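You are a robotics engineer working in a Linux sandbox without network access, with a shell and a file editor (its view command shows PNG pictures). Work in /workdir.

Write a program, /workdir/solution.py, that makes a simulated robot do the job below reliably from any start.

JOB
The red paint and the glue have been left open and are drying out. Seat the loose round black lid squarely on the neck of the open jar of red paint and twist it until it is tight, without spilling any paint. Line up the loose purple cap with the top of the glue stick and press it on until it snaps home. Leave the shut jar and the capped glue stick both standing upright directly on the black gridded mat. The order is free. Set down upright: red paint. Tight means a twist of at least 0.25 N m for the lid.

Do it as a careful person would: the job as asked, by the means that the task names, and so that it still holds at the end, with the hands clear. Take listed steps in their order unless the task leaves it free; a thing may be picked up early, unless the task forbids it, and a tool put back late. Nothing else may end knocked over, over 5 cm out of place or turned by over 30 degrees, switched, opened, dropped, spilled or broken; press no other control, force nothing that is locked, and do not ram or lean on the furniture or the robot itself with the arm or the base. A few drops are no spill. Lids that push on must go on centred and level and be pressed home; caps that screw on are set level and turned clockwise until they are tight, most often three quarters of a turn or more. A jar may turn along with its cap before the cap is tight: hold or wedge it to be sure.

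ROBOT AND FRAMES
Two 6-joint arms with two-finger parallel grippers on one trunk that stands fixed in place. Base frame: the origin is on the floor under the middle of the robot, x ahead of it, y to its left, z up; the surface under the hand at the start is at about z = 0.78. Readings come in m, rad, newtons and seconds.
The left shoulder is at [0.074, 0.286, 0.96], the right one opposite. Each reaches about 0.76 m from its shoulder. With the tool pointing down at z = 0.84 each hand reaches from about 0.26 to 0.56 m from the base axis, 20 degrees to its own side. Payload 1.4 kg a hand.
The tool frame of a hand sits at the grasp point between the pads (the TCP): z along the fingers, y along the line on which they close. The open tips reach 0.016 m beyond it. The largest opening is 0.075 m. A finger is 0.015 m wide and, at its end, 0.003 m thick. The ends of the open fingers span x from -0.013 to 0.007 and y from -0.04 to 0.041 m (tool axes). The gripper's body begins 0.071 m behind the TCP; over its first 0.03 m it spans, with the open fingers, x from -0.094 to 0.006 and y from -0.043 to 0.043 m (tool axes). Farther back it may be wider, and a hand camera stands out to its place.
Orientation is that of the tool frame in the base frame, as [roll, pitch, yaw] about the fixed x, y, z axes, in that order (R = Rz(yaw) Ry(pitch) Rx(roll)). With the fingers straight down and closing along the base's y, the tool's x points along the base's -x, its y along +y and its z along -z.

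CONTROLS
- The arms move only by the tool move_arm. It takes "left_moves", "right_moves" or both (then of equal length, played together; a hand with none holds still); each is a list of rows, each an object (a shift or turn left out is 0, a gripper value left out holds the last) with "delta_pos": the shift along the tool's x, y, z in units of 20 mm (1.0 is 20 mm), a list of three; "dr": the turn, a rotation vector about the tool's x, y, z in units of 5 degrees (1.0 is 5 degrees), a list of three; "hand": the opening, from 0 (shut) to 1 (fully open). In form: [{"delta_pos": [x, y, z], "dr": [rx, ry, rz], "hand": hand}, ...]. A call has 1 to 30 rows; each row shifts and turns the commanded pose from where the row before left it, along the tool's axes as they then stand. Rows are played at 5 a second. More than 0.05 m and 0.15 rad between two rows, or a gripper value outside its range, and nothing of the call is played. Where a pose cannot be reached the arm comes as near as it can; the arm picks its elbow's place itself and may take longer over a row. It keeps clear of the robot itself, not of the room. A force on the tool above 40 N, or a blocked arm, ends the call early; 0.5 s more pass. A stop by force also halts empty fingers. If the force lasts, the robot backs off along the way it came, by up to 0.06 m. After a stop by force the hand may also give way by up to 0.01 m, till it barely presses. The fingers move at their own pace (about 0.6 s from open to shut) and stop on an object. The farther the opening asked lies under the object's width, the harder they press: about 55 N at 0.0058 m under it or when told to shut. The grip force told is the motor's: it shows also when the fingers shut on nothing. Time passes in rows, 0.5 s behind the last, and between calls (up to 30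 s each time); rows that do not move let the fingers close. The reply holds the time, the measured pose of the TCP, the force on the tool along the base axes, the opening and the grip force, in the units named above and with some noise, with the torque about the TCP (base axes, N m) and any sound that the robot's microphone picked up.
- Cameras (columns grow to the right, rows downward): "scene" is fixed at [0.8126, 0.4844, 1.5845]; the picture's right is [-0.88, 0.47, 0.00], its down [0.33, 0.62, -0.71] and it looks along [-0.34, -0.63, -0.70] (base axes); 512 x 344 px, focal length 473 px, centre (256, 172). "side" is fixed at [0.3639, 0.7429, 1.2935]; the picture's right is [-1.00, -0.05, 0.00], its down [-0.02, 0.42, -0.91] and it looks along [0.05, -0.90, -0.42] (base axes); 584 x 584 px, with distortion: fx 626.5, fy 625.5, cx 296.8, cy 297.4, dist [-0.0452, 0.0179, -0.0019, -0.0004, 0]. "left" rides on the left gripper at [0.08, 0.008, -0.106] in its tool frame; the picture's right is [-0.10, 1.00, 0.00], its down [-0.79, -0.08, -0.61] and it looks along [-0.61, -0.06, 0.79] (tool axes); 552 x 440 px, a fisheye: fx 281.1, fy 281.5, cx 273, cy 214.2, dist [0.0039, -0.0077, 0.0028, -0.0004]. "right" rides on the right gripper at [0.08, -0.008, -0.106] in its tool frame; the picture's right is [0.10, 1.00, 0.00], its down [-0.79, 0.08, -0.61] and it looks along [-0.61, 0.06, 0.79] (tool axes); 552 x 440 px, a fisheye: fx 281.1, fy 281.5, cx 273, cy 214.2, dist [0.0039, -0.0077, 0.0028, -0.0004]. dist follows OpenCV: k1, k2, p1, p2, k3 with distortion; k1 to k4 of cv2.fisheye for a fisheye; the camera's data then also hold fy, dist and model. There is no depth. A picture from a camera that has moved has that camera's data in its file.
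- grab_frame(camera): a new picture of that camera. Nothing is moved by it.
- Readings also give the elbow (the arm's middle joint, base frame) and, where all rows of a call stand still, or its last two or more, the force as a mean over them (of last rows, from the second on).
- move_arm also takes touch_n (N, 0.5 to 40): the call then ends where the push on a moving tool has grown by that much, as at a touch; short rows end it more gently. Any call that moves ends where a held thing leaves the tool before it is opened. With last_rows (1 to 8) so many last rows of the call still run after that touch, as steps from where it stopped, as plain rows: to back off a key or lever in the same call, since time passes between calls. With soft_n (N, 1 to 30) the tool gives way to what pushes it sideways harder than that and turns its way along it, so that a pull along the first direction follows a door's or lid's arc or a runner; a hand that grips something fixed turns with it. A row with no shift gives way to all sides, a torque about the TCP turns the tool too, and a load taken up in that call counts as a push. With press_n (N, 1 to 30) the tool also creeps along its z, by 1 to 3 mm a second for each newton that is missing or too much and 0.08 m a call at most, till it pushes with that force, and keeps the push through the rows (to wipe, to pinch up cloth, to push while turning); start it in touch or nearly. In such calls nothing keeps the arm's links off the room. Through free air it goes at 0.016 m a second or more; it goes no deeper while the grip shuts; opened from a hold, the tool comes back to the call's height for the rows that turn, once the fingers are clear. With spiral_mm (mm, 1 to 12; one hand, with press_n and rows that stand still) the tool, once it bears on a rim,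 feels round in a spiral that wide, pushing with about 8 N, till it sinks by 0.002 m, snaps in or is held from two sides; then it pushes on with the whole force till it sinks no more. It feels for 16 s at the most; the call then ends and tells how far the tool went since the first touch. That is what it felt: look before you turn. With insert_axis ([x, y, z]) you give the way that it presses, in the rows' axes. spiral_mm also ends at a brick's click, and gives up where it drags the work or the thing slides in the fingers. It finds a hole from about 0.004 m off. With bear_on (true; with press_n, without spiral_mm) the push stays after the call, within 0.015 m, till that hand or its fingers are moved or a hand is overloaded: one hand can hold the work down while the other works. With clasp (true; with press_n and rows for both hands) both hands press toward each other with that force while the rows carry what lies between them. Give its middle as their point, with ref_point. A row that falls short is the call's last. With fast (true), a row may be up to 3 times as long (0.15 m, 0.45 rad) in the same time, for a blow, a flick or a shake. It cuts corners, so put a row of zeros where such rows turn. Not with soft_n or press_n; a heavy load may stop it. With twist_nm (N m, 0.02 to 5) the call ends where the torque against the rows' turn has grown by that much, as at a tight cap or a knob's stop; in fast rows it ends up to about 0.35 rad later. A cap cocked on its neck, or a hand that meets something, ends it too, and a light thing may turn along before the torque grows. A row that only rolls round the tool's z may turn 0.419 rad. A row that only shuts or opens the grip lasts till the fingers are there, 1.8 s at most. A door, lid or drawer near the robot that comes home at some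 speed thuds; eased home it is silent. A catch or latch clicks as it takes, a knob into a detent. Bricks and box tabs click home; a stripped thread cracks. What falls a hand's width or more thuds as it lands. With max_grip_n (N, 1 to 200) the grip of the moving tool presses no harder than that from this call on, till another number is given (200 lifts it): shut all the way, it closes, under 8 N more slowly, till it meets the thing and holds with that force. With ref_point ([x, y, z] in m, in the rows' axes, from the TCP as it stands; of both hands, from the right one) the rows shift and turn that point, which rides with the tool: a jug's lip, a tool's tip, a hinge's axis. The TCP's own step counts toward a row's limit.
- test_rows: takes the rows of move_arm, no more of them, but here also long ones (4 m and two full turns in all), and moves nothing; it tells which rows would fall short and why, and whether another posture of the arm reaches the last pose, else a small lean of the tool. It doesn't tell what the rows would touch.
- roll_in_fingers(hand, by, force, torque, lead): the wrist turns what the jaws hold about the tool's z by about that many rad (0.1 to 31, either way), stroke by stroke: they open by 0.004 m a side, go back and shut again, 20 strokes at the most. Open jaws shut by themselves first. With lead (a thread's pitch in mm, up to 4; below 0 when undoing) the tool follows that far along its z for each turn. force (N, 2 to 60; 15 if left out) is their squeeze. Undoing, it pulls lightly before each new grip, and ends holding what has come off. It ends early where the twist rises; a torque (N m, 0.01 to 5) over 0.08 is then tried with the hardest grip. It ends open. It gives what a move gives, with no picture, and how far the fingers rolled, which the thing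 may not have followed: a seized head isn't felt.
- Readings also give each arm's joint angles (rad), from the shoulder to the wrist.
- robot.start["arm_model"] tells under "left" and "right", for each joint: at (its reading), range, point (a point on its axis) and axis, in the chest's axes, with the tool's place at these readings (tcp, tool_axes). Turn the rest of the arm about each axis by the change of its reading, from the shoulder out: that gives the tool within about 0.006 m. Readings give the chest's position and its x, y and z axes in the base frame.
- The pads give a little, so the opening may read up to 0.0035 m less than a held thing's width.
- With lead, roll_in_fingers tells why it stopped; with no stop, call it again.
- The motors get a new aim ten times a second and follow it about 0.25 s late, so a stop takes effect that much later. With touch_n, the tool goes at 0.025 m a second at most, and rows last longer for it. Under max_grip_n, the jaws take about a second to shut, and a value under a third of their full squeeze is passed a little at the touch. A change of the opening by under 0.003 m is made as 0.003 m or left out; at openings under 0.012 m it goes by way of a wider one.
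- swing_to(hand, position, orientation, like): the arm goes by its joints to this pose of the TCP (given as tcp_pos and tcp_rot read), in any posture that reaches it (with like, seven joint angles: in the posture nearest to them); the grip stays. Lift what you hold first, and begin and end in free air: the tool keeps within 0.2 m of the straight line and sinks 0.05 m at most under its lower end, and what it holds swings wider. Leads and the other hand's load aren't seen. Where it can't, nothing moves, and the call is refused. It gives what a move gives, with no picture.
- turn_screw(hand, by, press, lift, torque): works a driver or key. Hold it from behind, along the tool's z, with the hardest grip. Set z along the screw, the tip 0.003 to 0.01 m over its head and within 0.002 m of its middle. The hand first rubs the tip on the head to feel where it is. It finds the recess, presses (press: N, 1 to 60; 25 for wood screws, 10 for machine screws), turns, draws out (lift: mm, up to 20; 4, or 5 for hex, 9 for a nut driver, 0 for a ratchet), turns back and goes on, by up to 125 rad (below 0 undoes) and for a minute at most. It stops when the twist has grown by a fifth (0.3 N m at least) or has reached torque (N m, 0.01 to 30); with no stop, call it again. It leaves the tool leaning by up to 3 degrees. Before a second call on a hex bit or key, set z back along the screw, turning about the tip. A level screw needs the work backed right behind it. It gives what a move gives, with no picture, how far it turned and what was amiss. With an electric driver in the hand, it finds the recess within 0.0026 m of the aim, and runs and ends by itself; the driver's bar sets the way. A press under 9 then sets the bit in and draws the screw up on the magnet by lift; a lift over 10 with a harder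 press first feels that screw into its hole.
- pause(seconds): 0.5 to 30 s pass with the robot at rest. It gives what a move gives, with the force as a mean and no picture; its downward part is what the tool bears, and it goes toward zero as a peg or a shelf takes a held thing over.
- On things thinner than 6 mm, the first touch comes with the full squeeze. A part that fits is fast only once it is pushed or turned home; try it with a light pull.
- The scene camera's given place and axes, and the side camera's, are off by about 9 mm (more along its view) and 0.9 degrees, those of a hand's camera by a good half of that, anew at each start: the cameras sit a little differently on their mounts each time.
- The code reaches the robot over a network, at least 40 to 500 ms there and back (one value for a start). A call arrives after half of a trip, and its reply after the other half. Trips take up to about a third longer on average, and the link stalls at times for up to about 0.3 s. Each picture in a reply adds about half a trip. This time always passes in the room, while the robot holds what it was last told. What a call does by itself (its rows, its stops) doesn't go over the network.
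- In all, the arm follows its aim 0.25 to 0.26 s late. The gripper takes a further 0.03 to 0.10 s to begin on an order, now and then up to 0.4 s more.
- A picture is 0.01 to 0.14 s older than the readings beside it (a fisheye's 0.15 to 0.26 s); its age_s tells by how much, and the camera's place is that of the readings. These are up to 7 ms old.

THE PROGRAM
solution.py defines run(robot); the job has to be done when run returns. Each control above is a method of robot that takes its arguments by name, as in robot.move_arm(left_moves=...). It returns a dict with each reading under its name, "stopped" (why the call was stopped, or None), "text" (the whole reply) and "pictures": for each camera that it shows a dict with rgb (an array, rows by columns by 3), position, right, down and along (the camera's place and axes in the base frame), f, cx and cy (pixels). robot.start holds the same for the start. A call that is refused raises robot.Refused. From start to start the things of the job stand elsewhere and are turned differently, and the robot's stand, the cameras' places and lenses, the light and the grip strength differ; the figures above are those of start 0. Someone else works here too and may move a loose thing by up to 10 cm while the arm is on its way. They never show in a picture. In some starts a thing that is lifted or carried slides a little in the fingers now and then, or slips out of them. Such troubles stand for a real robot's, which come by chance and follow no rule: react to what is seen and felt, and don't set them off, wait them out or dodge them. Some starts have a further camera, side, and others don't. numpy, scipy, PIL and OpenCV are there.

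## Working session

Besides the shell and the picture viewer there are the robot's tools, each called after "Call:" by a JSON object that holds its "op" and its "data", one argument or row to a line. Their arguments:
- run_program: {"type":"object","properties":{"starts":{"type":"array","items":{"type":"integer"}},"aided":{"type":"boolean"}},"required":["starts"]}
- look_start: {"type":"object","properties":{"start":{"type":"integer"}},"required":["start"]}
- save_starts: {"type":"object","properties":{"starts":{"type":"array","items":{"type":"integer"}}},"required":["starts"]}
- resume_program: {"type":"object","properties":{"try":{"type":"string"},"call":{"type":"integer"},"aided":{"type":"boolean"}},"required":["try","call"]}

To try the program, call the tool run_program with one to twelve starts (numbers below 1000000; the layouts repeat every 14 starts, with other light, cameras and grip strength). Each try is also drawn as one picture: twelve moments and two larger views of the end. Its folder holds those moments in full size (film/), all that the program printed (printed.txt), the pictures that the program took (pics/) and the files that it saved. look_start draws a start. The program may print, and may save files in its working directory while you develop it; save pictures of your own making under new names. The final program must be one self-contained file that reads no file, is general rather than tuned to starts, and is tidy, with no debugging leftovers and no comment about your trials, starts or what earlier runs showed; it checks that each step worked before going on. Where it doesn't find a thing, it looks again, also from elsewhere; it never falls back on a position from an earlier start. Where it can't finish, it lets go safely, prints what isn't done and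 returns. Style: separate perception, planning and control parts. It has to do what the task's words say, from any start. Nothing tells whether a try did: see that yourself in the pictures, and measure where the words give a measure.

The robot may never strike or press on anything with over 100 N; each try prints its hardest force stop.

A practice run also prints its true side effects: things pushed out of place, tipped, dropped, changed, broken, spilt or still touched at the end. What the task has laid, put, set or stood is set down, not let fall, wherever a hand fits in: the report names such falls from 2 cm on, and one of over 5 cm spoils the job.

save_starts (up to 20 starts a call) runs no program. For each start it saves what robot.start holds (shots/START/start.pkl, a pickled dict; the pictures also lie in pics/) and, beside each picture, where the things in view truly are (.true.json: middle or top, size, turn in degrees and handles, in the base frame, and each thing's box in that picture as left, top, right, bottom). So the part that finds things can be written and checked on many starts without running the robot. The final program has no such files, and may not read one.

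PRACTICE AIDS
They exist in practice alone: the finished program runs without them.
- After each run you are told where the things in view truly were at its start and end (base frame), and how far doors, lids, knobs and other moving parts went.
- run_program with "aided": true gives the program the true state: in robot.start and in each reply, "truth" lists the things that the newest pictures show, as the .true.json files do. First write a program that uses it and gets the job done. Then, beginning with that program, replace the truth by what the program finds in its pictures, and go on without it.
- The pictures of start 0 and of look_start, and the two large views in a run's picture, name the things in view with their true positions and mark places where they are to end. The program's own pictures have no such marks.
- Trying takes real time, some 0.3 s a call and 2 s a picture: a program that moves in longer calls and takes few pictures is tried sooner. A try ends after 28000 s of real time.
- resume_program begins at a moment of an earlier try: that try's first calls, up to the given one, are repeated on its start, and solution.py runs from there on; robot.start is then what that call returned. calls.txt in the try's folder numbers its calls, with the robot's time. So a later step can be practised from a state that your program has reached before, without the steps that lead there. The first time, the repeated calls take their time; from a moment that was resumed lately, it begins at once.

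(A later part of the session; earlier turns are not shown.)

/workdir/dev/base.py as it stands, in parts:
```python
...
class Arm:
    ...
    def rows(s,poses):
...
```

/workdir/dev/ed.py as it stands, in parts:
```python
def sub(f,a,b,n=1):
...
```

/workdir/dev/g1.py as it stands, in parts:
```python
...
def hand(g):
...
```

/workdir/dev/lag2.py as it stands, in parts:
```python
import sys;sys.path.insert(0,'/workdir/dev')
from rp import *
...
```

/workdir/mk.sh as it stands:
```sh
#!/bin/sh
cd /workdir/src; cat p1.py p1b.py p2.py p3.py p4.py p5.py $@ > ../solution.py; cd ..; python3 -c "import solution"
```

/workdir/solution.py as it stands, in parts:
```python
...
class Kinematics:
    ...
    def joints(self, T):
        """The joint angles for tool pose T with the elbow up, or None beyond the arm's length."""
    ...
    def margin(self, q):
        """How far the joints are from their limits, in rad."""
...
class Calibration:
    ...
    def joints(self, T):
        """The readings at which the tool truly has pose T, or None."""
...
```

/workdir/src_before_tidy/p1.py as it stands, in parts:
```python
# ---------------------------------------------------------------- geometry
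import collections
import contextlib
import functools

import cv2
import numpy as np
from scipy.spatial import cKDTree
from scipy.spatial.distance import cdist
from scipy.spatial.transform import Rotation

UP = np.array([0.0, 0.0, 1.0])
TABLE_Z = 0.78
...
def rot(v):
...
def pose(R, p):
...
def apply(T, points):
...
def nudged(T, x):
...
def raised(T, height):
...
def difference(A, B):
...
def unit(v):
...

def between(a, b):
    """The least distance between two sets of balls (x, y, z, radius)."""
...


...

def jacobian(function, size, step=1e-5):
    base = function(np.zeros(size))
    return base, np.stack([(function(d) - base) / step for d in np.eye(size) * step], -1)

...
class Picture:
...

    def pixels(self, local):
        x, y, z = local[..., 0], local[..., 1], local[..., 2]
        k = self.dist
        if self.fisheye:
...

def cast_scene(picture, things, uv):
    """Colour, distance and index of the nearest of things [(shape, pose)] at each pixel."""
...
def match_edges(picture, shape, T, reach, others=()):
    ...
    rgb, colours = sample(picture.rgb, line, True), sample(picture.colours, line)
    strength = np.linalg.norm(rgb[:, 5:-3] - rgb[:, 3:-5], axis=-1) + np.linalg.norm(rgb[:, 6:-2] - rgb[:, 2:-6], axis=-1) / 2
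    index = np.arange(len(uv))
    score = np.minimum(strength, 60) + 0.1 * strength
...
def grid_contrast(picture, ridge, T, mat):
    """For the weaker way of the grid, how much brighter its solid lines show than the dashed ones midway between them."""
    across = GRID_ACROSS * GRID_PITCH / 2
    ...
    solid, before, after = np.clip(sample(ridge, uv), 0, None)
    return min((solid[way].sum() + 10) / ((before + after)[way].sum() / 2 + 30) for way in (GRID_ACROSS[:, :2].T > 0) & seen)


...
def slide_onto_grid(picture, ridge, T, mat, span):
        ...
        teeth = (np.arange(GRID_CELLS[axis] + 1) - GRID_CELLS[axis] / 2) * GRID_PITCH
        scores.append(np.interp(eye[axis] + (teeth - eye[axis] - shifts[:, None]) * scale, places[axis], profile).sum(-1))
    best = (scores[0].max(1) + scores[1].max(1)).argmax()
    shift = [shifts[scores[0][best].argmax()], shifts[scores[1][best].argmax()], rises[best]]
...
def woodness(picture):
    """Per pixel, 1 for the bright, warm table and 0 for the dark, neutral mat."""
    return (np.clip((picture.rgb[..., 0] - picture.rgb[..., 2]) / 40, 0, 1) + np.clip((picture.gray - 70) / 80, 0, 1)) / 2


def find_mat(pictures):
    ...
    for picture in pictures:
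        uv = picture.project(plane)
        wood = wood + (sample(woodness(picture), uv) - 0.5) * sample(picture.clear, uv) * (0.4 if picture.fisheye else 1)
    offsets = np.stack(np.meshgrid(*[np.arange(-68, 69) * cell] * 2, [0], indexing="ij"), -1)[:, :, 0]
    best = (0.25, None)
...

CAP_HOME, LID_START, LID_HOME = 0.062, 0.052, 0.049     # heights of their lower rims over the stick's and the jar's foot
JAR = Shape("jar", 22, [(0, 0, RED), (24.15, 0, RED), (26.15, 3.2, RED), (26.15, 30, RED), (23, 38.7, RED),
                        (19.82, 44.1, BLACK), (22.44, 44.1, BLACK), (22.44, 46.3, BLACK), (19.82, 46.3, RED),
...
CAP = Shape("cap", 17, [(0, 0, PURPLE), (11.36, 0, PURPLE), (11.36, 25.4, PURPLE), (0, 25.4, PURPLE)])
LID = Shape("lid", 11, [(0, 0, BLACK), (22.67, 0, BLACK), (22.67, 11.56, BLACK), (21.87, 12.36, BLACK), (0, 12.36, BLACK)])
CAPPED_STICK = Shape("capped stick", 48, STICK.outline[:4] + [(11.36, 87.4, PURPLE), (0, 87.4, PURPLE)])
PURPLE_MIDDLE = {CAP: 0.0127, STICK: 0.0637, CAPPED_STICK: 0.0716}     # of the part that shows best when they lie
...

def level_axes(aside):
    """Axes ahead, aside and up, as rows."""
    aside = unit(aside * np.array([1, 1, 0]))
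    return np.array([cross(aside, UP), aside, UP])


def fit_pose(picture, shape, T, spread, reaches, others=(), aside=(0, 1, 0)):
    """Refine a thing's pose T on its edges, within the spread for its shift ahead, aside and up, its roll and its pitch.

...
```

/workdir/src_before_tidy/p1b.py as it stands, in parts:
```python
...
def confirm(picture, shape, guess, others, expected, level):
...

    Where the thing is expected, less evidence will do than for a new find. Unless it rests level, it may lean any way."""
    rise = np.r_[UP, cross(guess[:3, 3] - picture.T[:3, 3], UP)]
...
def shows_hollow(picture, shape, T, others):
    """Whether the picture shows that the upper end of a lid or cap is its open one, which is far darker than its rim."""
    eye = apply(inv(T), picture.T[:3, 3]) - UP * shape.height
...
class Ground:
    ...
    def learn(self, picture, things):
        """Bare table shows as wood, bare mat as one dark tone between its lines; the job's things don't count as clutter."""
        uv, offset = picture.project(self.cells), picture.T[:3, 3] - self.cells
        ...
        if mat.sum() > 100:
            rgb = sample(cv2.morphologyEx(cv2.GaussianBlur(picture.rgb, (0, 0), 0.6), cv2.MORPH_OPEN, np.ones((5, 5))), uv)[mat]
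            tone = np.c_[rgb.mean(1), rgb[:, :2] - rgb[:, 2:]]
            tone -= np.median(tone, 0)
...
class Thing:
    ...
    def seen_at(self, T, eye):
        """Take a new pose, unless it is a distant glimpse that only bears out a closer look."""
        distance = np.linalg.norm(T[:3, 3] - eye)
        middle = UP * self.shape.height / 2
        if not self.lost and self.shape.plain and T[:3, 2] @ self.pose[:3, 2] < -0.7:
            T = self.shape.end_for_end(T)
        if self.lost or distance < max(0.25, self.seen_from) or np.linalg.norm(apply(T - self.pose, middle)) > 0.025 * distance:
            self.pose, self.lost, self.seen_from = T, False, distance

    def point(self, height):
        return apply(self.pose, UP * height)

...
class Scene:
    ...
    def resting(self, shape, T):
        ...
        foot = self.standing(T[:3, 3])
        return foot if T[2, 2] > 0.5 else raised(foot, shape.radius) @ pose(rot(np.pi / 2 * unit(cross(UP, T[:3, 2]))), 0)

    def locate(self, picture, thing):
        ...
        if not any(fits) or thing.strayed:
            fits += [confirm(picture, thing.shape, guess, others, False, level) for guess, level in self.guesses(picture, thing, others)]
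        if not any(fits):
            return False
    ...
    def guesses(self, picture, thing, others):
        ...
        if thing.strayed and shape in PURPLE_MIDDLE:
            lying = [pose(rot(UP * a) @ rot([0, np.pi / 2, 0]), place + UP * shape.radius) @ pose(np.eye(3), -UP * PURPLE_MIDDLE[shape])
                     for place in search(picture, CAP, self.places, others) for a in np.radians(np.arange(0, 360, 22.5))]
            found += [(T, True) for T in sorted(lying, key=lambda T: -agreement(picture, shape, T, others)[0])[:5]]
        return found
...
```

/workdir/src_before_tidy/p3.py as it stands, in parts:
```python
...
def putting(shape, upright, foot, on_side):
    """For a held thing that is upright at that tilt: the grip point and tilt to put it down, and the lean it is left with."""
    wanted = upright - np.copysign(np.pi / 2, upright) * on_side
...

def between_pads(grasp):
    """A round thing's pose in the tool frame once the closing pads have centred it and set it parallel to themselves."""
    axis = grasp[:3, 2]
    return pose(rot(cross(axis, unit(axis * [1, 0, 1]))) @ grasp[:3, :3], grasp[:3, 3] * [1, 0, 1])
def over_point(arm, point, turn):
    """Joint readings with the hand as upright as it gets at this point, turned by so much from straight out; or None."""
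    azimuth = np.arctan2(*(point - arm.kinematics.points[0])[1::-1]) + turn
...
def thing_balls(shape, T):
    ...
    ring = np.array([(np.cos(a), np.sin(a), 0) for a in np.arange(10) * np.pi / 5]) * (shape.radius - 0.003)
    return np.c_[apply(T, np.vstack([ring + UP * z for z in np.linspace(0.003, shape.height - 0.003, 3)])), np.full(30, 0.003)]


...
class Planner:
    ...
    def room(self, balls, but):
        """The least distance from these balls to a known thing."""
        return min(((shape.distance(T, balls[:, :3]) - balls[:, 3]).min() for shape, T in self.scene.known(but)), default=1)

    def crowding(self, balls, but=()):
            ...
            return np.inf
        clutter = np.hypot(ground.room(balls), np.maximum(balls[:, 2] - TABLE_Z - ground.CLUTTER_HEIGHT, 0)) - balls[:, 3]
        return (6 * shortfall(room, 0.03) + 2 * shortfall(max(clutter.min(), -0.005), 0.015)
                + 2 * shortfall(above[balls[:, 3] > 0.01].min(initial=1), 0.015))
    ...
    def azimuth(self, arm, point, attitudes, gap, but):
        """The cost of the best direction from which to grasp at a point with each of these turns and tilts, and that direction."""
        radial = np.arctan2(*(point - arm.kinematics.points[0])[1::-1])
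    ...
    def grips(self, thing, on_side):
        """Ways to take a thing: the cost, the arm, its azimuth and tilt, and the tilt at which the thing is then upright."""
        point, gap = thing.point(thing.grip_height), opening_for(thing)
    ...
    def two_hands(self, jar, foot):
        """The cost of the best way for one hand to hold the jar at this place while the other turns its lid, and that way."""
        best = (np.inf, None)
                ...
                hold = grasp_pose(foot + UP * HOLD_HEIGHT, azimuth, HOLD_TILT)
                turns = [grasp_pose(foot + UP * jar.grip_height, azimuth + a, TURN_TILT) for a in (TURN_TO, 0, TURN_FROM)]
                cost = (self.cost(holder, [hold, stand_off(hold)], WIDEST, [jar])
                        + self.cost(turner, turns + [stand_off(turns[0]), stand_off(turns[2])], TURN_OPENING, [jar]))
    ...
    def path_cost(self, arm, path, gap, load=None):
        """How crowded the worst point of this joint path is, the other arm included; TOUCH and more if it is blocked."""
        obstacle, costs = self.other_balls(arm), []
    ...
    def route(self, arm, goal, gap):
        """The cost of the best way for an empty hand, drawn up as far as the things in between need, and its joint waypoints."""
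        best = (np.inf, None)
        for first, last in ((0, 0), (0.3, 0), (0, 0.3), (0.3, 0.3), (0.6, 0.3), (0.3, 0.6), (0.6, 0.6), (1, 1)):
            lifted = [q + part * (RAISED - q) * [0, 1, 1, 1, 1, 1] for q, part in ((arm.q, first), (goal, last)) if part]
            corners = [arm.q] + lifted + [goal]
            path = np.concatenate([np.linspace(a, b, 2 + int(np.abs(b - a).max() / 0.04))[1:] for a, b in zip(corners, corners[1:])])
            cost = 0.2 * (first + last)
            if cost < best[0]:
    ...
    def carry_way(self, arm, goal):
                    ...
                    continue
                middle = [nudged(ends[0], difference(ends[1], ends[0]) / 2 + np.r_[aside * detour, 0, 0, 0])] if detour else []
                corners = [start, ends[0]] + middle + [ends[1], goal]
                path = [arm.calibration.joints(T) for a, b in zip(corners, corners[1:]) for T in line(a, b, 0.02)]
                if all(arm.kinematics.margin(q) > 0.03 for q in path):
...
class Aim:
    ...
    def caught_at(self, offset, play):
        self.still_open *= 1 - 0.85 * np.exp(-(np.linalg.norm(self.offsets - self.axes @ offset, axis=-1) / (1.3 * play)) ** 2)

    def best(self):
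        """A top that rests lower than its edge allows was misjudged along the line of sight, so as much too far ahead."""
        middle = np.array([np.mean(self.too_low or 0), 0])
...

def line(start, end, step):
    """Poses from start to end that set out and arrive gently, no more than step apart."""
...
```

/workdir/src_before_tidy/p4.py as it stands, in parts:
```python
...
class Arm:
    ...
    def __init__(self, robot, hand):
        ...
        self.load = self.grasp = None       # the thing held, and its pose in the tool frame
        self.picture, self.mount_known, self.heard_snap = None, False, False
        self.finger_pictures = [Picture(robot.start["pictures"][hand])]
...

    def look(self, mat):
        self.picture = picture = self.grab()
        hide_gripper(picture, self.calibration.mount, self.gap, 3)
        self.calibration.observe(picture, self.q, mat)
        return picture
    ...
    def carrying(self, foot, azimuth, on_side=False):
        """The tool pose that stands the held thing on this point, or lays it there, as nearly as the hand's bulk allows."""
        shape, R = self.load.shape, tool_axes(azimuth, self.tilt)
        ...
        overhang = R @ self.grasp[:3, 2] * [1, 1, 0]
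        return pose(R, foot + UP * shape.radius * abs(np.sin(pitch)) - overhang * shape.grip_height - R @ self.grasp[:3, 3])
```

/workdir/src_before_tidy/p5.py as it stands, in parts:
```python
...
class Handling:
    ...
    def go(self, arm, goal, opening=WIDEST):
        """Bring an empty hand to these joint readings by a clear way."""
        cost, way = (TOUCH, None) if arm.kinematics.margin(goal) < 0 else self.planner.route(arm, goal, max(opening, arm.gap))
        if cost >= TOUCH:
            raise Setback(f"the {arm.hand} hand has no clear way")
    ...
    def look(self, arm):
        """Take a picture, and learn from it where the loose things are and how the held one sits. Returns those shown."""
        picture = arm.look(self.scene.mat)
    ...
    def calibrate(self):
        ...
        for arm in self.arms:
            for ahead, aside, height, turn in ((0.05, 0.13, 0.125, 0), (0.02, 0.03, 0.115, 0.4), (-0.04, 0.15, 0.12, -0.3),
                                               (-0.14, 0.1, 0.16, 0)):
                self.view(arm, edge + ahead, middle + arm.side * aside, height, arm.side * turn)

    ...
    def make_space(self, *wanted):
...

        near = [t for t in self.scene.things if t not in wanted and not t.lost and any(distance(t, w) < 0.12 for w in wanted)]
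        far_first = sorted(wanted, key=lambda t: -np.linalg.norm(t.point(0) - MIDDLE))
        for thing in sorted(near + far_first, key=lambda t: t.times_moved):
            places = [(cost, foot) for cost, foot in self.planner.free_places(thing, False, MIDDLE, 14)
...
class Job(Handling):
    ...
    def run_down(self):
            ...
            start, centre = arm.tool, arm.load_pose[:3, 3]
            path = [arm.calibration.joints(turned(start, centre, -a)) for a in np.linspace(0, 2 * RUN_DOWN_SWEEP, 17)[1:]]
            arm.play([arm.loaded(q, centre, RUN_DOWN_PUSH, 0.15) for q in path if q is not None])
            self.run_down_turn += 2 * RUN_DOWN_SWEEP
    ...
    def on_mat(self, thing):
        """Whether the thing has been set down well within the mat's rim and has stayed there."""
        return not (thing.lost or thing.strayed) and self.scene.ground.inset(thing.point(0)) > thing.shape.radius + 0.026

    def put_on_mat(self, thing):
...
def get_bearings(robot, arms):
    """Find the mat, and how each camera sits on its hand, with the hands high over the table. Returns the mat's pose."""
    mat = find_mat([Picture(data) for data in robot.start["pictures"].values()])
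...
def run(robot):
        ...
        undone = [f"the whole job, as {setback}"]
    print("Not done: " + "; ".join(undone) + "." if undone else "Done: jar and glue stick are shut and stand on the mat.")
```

```bash
cd /workdir && cat > /tmp/tidy.py <<'E'
import sys;sys.path.insert(0,'/workdir/dev')
from ed import sub
P='p1.py'
sub(P,'''# ---------------------------------------------------------------- geometry
import collections
import contextlib
import functools

import cv2
import numpy as np
from scipy.spatial import cKDTree
from scipy.spatial.distance import cdist
from scipy.spatial.transform import Rotation

''','''"""Cap the glue stick, screw the lid onto the jar of red paint, and stand both on the gridded mat.

The parts, in order:
  geometry    poses as 4 x 4 matrices in the base frame; lengths in m and angles in rad unless named otherwise
  perception  finds the mat, fixes each hand picture on the mat's grid, and fits the things' outlines to it
  arm model   kinematics, and a calibration that learns from those pictures where each hand truly is
  planning    chooses the hand, the grasp, the place and the way
  control     moves an arm to true poses, and pushes and twists through its soft joints
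  the job     handling actions and the job's steps, each checked, and taken up again after a setback
"""
import collections
import contextlib
import functools

import cv2
import numpy as np
from scipy.spatial.distance import cdist
from scipy.spatial.transform import Rotation

# ---------------------------------------------------------------- geometry

''')
sub(P,'''def jacobian(function, size, step=1e-5):
''','''def jacobian(function, size, step=1e-5):
    """A function's value and its derivatives at zero."""
''')
sub(P,'''    def pixels(self, local):
''','''    def pixels(self, local):
        """The pixels of points given in the camera's axes."""
''')
# move level_axes to geometry, shapes next to their class
la='''def level_axes(aside):
    """Axes ahead, aside and up, as rows."""
    aside = unit(aside * np.array([1, 1, 0]))
    return np.array([cross(aside, UP), aside, UP])


'''
sub(P,la,'');sub(P,'def between(a, b):',la+'def between(a, b):')
s=open('/workdir/src/p1.py').read()
a=s.index('CAP_HOME, LID_START');b=s.index('def fit_pose');blk=s[a:b]
sub(P,blk,'');sub(P,'def cast_scene(',blk+'def cast_scene(')
sub(P,'''CAP_HOME, LID_START, LID_HOME = 0.062, 0.052, 0.049     # heights of their lower rims over the stick's and the jar's foot
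''','''CAP_HOME = 0.062                        # height of the cap's lower rim over the stick's foot
LID_START, LID_HOME = 0.052, 0.049      # height of the lid's rim over the jar's foot, loose and tight
''')
sub(P,'''(22.67, 11.56, BLACK), (21.87, 12.36, BLACK), (0, 12.36, BLACK)])''','''(22.67, 11.56, BLACK), (21.87, 12.36, BLACK),
                        (0, 12.36, BLACK)])''')
sub(P,'''    strength = np.linalg.norm(rgb[:, 5:-3] - rgb[:, 3:-5], axis=-1) + np.linalg.norm(rgb[:, 6:-2] - rgb[:, 2:-6], axis=-1) / 2
''','''    strength = (np.linalg.norm(rgb[:, 5:-3] - rgb[:, 3:-5], axis=-1)
                + np.linalg.norm(rgb[:, 6:-2] - rgb[:, 2:-6], axis=-1) / 2)
''')
sub(P,'how much brighter its solid lines show than the dashed ones midway between them.','how much brighter its solid lines show than the dashed ones between them.')
sub(P,'''    return min((solid[way].sum() + 10) / ((before + after)[way].sum() / 2 + 30) for way in (GRID_ACROSS[:, :2].T > 0) & seen)
''','''    ways = (GRID_ACROSS[:, :2].T > 0) & seen
    return min((solid[way].sum() + 10) / ((before + after)[way].sum() / 2 + 30) for way in ways)
''')
sub(P,'''        scores.append(np.interp(eye[axis] + (teeth - eye[axis] - shifts[:, None]) * scale, places[axis], profile).sum(-1))
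''','''        seen_at = eye[axis] + (teeth - eye[axis] - shifts[:, None]) * scale
        scores.append(np.interp(seen_at, places[axis], profile).sum(-1))
''')
sub(P,'''    return (np.clip((picture.rgb[..., 0] - picture.rgb[..., 2]) / 40, 0, 1) + np.clip((picture.gray - 70) / 80, 0, 1)) / 2
''','''    warm = np.clip((picture.rgb[..., 0] - picture.rgb[..., 2]) / 40, 0, 1)
    return (warm + np.clip((picture.gray - 70) / 80, 0, 1)) / 2
''')
sub(P,'''        uv = picture.project(plane)
        wood = wood + (sample(woodness(picture), uv) - 0.5) * sample(picture.clear, uv) * (0.4 if picture.fisheye else 1)
''','''        uv, trust = picture.project(plane), 0.4 if picture.fisheye else 1
        wood = wood + (sample(woodness(picture), uv) - 0.5) * sample(picture.clear, uv) * trust
''')
sub(P,"within the spread for its shift ahead, aside and up, its roll and its pitch.","within the spread for its shift ahead, aside and up, roll and pitch.")
P='p1b.py'
sub(P,'''    Where the thing is expected, less evidence will do than for a new find. Unless it rests level, it may lean any way."""''',
'''    Where the thing is expected, less evidence will do than for a new find. Unless it rests level, it may lean."""''')
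sub(P,"Whether the picture shows that the upper end of a lid or cap is its open one, which is far darker than its rim.","Whether the picture shows that a lid's or cap's upper end is its open one, which is far darker than its rim.")
sub(P,"Bare table shows as wood, bare mat as one dark tone between its lines; the job's things don't count as clutter.","Bare table shows as wood, bare mat as one dark tone between its lines; the job's things are no clutter.")
sub(P,'''            rgb = sample(cv2.morphologyEx(cv2.GaussianBlur(picture.rgb, (0, 0), 0.6), cv2.MORPH_OPEN, np.ones((5, 5))), uv)[mat]
''','''            unlined = cv2.morphologyEx(cv2.GaussianBlur(picture.rgb, (0, 0), 0.6), cv2.MORPH_OPEN, np.ones((5, 5)))
            rgb = sample(unlined, uv)[mat]
''')
sub(P,'''        distance = np.linalg.norm(T[:3, 3] - eye)
        middle = UP * self.shape.height / 2
        if not self.lost and self.shape.plain and T[:3, 2] @ self.pose[:3, 2] < -0.7:
            T = self.shape.end_for_end(T)
        if self.lost or distance < max(0.25, self.seen_from) or np.linalg.norm(apply(T - self.pose, middle)) > 0.025 * distance:
            self.pose, self.lost, self.seen_from = T, False, distance
''','''        distance = np.linalg.norm(T[:3, 3] - eye)
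        if not self.lost:
            if self.shape.plain and T[:3, 2] @ self.pose[:3, 2] < -0.7:
                T = self.shape.end_for_end(T)
            shift = np.linalg.norm(apply(T - self.pose, UP * self.shape.height / 2))
            if distance >= max(0.25, self.seen_from) and shift <= 0.025 * distance:
                return
        self.pose, self.lost, self.seen_from = T, False, distance
''')
sub(P,'''        return foot if T[2, 2] > 0.5 else raised(foot, shape.radius) @ pose(rot(np.pi / 2 * unit(cross(UP, T[:3, 2]))), 0)
''','''        if T[2, 2] > 0.5:
            return foot
        return raised(foot, shape.radius) @ pose(rot(np.pi / 2 * unit(cross(UP, T[:3, 2]))), 0)
''')
sub(P,'''others, False, level) for guess, level in self.guesses(picture, thing, others)]''','''others, False, level)
                     for guess, level in self.guesses(picture, thing, others)]''')
sub(P,'''            lying = [pose(rot(UP * a) @ rot([0, np.pi / 2, 0]), place + UP * shape.radius) @ pose(np.eye(3), -UP * PURPLE_MIDDLE[shape])
                     for place in search(picture, CAP, self.places, others) for a in np.radians(np.arange(0, 360, 22.5))]
''','''            from_middle = pose(np.eye(3), -UP * PURPLE_MIDDLE[shape])
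            lying = [pose(rot(UP * heading) @ rot([0, np.pi / 2, 0]), place + UP * shape.radius) @ from_middle
                     for place in search(picture, CAP, self.places, others)
                     for heading in np.radians(np.arange(0, 360, 22.5))]
''')
P='p3.py'
sub(P,"For a held thing that is upright at that tilt: the grip point and tilt to put it down, and the lean it is left with.","For a held thing that is upright at that tilt: the grip point and tilt to put it down, and its lean then.")
sub(P,"A round thing's pose in the tool frame once the closing pads have centred it and set it parallel to themselves.","A round thing's pose in the tool frame once the closing pads have centred it and set it parallel to them.")
sub(P,"Joint readings with the hand as upright as it gets at this point, turned by so much from straight out; or None.","Joint readings with the hand as upright as it gets at this point, turned so much from straight out; or None.")
sub(P,'''    return np.c_[apply(T, np.vstack([ring + UP * z for z in np.linspace(0.003, shape.height - 0.003, 3)])), np.full(30, 0.003)]
''','''    centres = np.vstack([ring + UP * z for z in np.linspace(0.003, shape.height - 0.003, 3)])
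    return np.c_[apply(T, centres), np.full(len(centres), 0.003)]
''')
sub(P,'''        return min(((shape.distance(T, balls[:, :3]) - balls[:, 3]).min() for shape, T in self.scene.known(but)), default=1)
''','''        gaps = [(shape.distance(T, balls[:, :3]) - balls[:, 3]).min() for shape, T in self.scene.known(but)]
        return min(gaps, default=1)
''')
sub(P,'''        clutter = np.hypot(ground.room(balls), np.maximum(balls[:, 2] - TABLE_Z - ground.CLUTTER_HEIGHT, 0)) - balls[:, 3]
''','''        over_clutter = np.maximum(balls[:, 2] - TABLE_Z - ground.CLUTTER_HEIGHT, 0)
        clutter = np.hypot(ground.room(balls), over_clutter) - balls[:, 3]
''')
sub(P,"The cost of the best direction from which to grasp at a point with each of these turns and tilts, and that direction.","The best direction from which to grasp at a point with each of these turns and tilts, as (cost, azimuth).")
sub(P,"Ways to take a thing: the cost, the arm, its azimuth and tilt, and the tilt at which the thing is then upright.","Ways to take a thing: the cost, the arm, its azimuth and tilt, and the tilt that holds the thing upright.")
sub(P,'''"""The cost of the best way for one hand to hold the jar at this place while the other turns its lid, and that way."""''',
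'''"""How best one hand holds the jar at this place while the other turns its lid.

        Returns the cost, and the holding arm, the turning arm and their azimuth (or None)."""''')
sub(P,'''                turns = [grasp_pose(foot + UP * jar.grip_height, azimuth + a, TURN_TILT) for a in (TURN_TO, 0, TURN_FROM)]
''','''                turns = [grasp_pose(foot + UP * jar.grip_height, azimuth + turn, TURN_TILT)
                         for turn in (TURN_TO, 0, TURN_FROM)]
''')
sub(P,"How crowded the worst point of this joint path is, the other arm included; TOUCH and more if it is blocked.","How crowded the worst point of this joint path is, the other arm included; TOUCH or more if blocked.")
sub(P,"The cost of the best way for an empty hand, drawn up as far as the things in between need, and its joint waypoints.","The best way for an empty hand, drawn up as far as the things between need, as (cost, joint waypoints).")
sub(P,'''            lifted = [q + part * (RAISED - q) * [0, 1, 1, 1, 1, 1] for q, part in ((arm.q, first), (goal, last)) if part]
''','''            lifted = [q + part * (RAISED - q) * [0, 1, 1, 1, 1, 1]
                      for q, part in ((arm.q, first), (goal, last)) if part]
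''')
sub(P,'''/ 0.04))[1:] for a, b in zip(corners, corners[1:])])''','''/ 0.04))[1:]
                                   for a, b in zip(corners, corners[1:])])''')
sub(P,'''                middle = [nudged(ends[0], difference(ends[1], ends[0]) / 2 + np.r_[aside * detour, 0, 0, 0])] if detour else []
                corners = [start, ends[0]] + middle + [ends[1], goal]
''','''                middle = nudged(ends[0], difference(ends[1], ends[0]) / 2 + np.r_[aside * detour, 0, 0, 0])
                corners = [start, ends[0]] + ([middle] if detour else []) + [ends[1], goal]
''')
sub(P,'''        self.still_open *= 1 - 0.85 * np.exp(-(np.linalg.norm(self.offsets - self.axes @ offset, axis=-1) / (1.3 * play)) ** 2)
''','''        distance = np.linalg.norm(self.offsets - self.axes @ offset, axis=-1)
        self.still_open *= 1 - 0.85 * np.exp(-(distance / (1.3 * play)) ** 2)
''')
sub(P,'''"""A top that rests lower than its edge allows was misjudged along the line of sight, so as much too far ahead."""''',
'''"""The offset most likely to let the top past.

        A top that rests lower than its edge allows was misjudged along the line of sight, so as much too far ahead."""''')
ln=open('/workdir/src/p3.py').read();i=ln.index('def line(');blk=ln[i:]
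open('/workdir/src/p3.py','w').write(ln[:i].rstrip('\n')+'\n')
sub(P,'def between_pads(',blk+'\n\ndef between_pads(')
P='p4.py'
sub(P,"The tool pose that stands the held thing on this point, or lays it there, as nearly as the hand's bulk allows.","The tool pose that stands or lays the held thing on this point, as nearly as the hand's bulk allows.")
sub(P,'''        return pose(R, foot + UP * shape.radius * abs(np.sin(pitch)) - overhang * shape.grip_height - R @ self.grasp[:3, 3])
''','''        origin = foot + UP * shape.radius * abs(np.sin(pitch)) - overhang * shape.grip_height
        return pose(R, origin - R @ self.grasp[:3, 3])
''')
sub(P,"self.picture, self.mount_known, self.heard_snap = None, False, False","self.mount_known = self.heard_snap = False")
sub(P,'''    def look(self, mat):
        self.picture = picture = self.grab()
''','''    def look(self, mat):
        """A new picture with its true pose; it also improves the calibration."""
        picture = self.grab()
''')
P='p5.py'
sub(P,'''        cost, way = (TOUCH, None) if arm.kinematics.margin(goal) < 0 else self.planner.route(arm, goal, max(opening, arm.gap))
''','''        reachable = arm.kinematics.margin(goal) >= 0
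        cost, way = self.planner.route(arm, goal, max(opening, arm.gap)) if reachable else (TOUCH, None)
''')
sub(P,"Take a picture, and learn from it where the loose things are and how the held one sits. Returns those shown.","Learn from a new picture where the loose things are and how the held one sits. Returns those shown.")
sub(P,'''            for ahead, aside, height, turn in ((0.05, 0.13, 0.125, 0), (0.02, 0.03, 0.115, 0.4), (-0.04, 0.15, 0.12, -0.3),
                                               (-0.14, 0.1, 0.16, 0)):
''','''            for ahead, aside, height, turn in ((0.05, 0.13, 0.125, 0), (0.02, 0.03, 0.115, 0.4),
                                               (-0.04, 0.15, 0.12, -0.3), (-0.14, 0.1, 0.16, 0)):
''')
sub(P,'''        near = [t for t in self.scene.things if t not in wanted and not t.lost and any(distance(t, w) < 0.12 for w in wanted)]
''','''        near = [t for t in self.scene.things
                if t not in wanted and not t.lost and any(distance(t, w) < 0.12 for w in wanted)]
''')
sub(P,'''            path = [arm.calibration.joints(turned(start, centre, -a)) for a in np.linspace(0, 2 * RUN_DOWN_SWEEP, 17)[1:]]
''','''            path = [arm.calibration.joints(turned(start, centre, -angle))
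                    for angle in np.linspace(0, 2 * RUN_DOWN_SWEEP, 17)[1:]]
''')
sub(P,'''        return not (thing.lost or thing.strayed) and self.scene.ground.inset(thing.point(0)) > thing.shape.radius + 0.026
''','''        if thing.lost or thing.strayed:
            return False
        return self.scene.ground.inset(thing.point(0)) > thing.shape.radius + 0.026
''')
sub(P,"Find the mat, and how each camera sits on its hand, with the hands high over the table. Returns the mat's pose.","With the hands high over the table, find the mat and how each camera sits on its hand. Returns the mat's pose.")
sub(P,'''    print("Not done: " + "; ".join(undone) + "." if undone else "Done: jar and glue stick are shut and stand on the mat.")''',
'''    if undone:
        print(f"Not done: {'; '.join(undone)}.")
    else:
        print("Done: jar and glue stick are shut and stand on the mat.")''')
E
python3 /tmp/tidy.py && ./mk.sh && awk 'length>120{print NR":"length": "$0}' solution.py; python3 dev/unused.py solution.py; grep -n "\.picture\b" src/*.py dev/*.py | head
```

```text
no doc run 9
no doc __init__ 14
no doc __init__ 9
dev/cache.py:9:            r=f(s,arm);p=arm.picture;R=S._R[0]
dev/d1.py:6:        before=thing.pose.copy();p0=arm.picture
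dev/d1.py:9:            ims.append(overlay(S,p0,[(thing.shape,before)],half=80));ims.append(overlay(S,arm.picture,[(thing.shape,thing.pose),(thing.shape,before)],half=80))
dev/d1.py:10:            print(S.mm(S.difference(thing.pose,before)),arm.picture.locked,file=sys.stderr)
dev/d2.py:9:cv2.imwrite('/workdir/pics/z.png',np.hstack([im[200:640,300:860],cv2.resize(J.arms[1].picture.rgb.astype(np.uint8)[...,::-1],(552,440)),r.all[19][2]['pictures']['right']['rgb'][...,::-1]]))
dev/e1.py:7:    arm=J.arms[0];p=arm.picture;lid=J.scene.lid
dev/sol021.py:1132:        self.picture, self.mount_known = None, False
dev/sol021.py:1180:        self.picture = picture = self.grab()
dev/sol022.py:1205:        self.picture, self.mount_known, self.heard_snap = None, False, False
dev/sol022.py:1259:        self.picture = picture = self.grab()
```

```bash
cd /workdir && ./mk.sh dev_rec.py && cp solution.py /tmp/dev_tidy.py && ./mk.sh && time OMP_NUM_THREADS=1 python3 dev/same.py /tmp/dev_tidy.py 030_start44 030_start50 030_start51 030_start52 030_start53 030_start54
```

```text
030_start44 257 257 first different command [0, 0] Done: jar and glue stick are shut and stand on the mat.
030_start50 247 247 first different command [0, 0] Done: jar and glue stick are shut and stand on the mat.
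030_start51 238 238 first different command [0, 0] Done: jar and glue stick are shut and stand on the mat.
030_start52 230 230 first different command [0, 0] Done: jar and glue stick are shut and stand on the mat.
030_start53 218 218 first different command [0, 0] Done: jar and glue stick are shut and stand on the mat.
030_start54 263 263 first different command [0, 0] Done: jar and glue stick are shut and stand on the mat.
real	1m10.274s
user	2m10.334s
sys	0m3.852s
```

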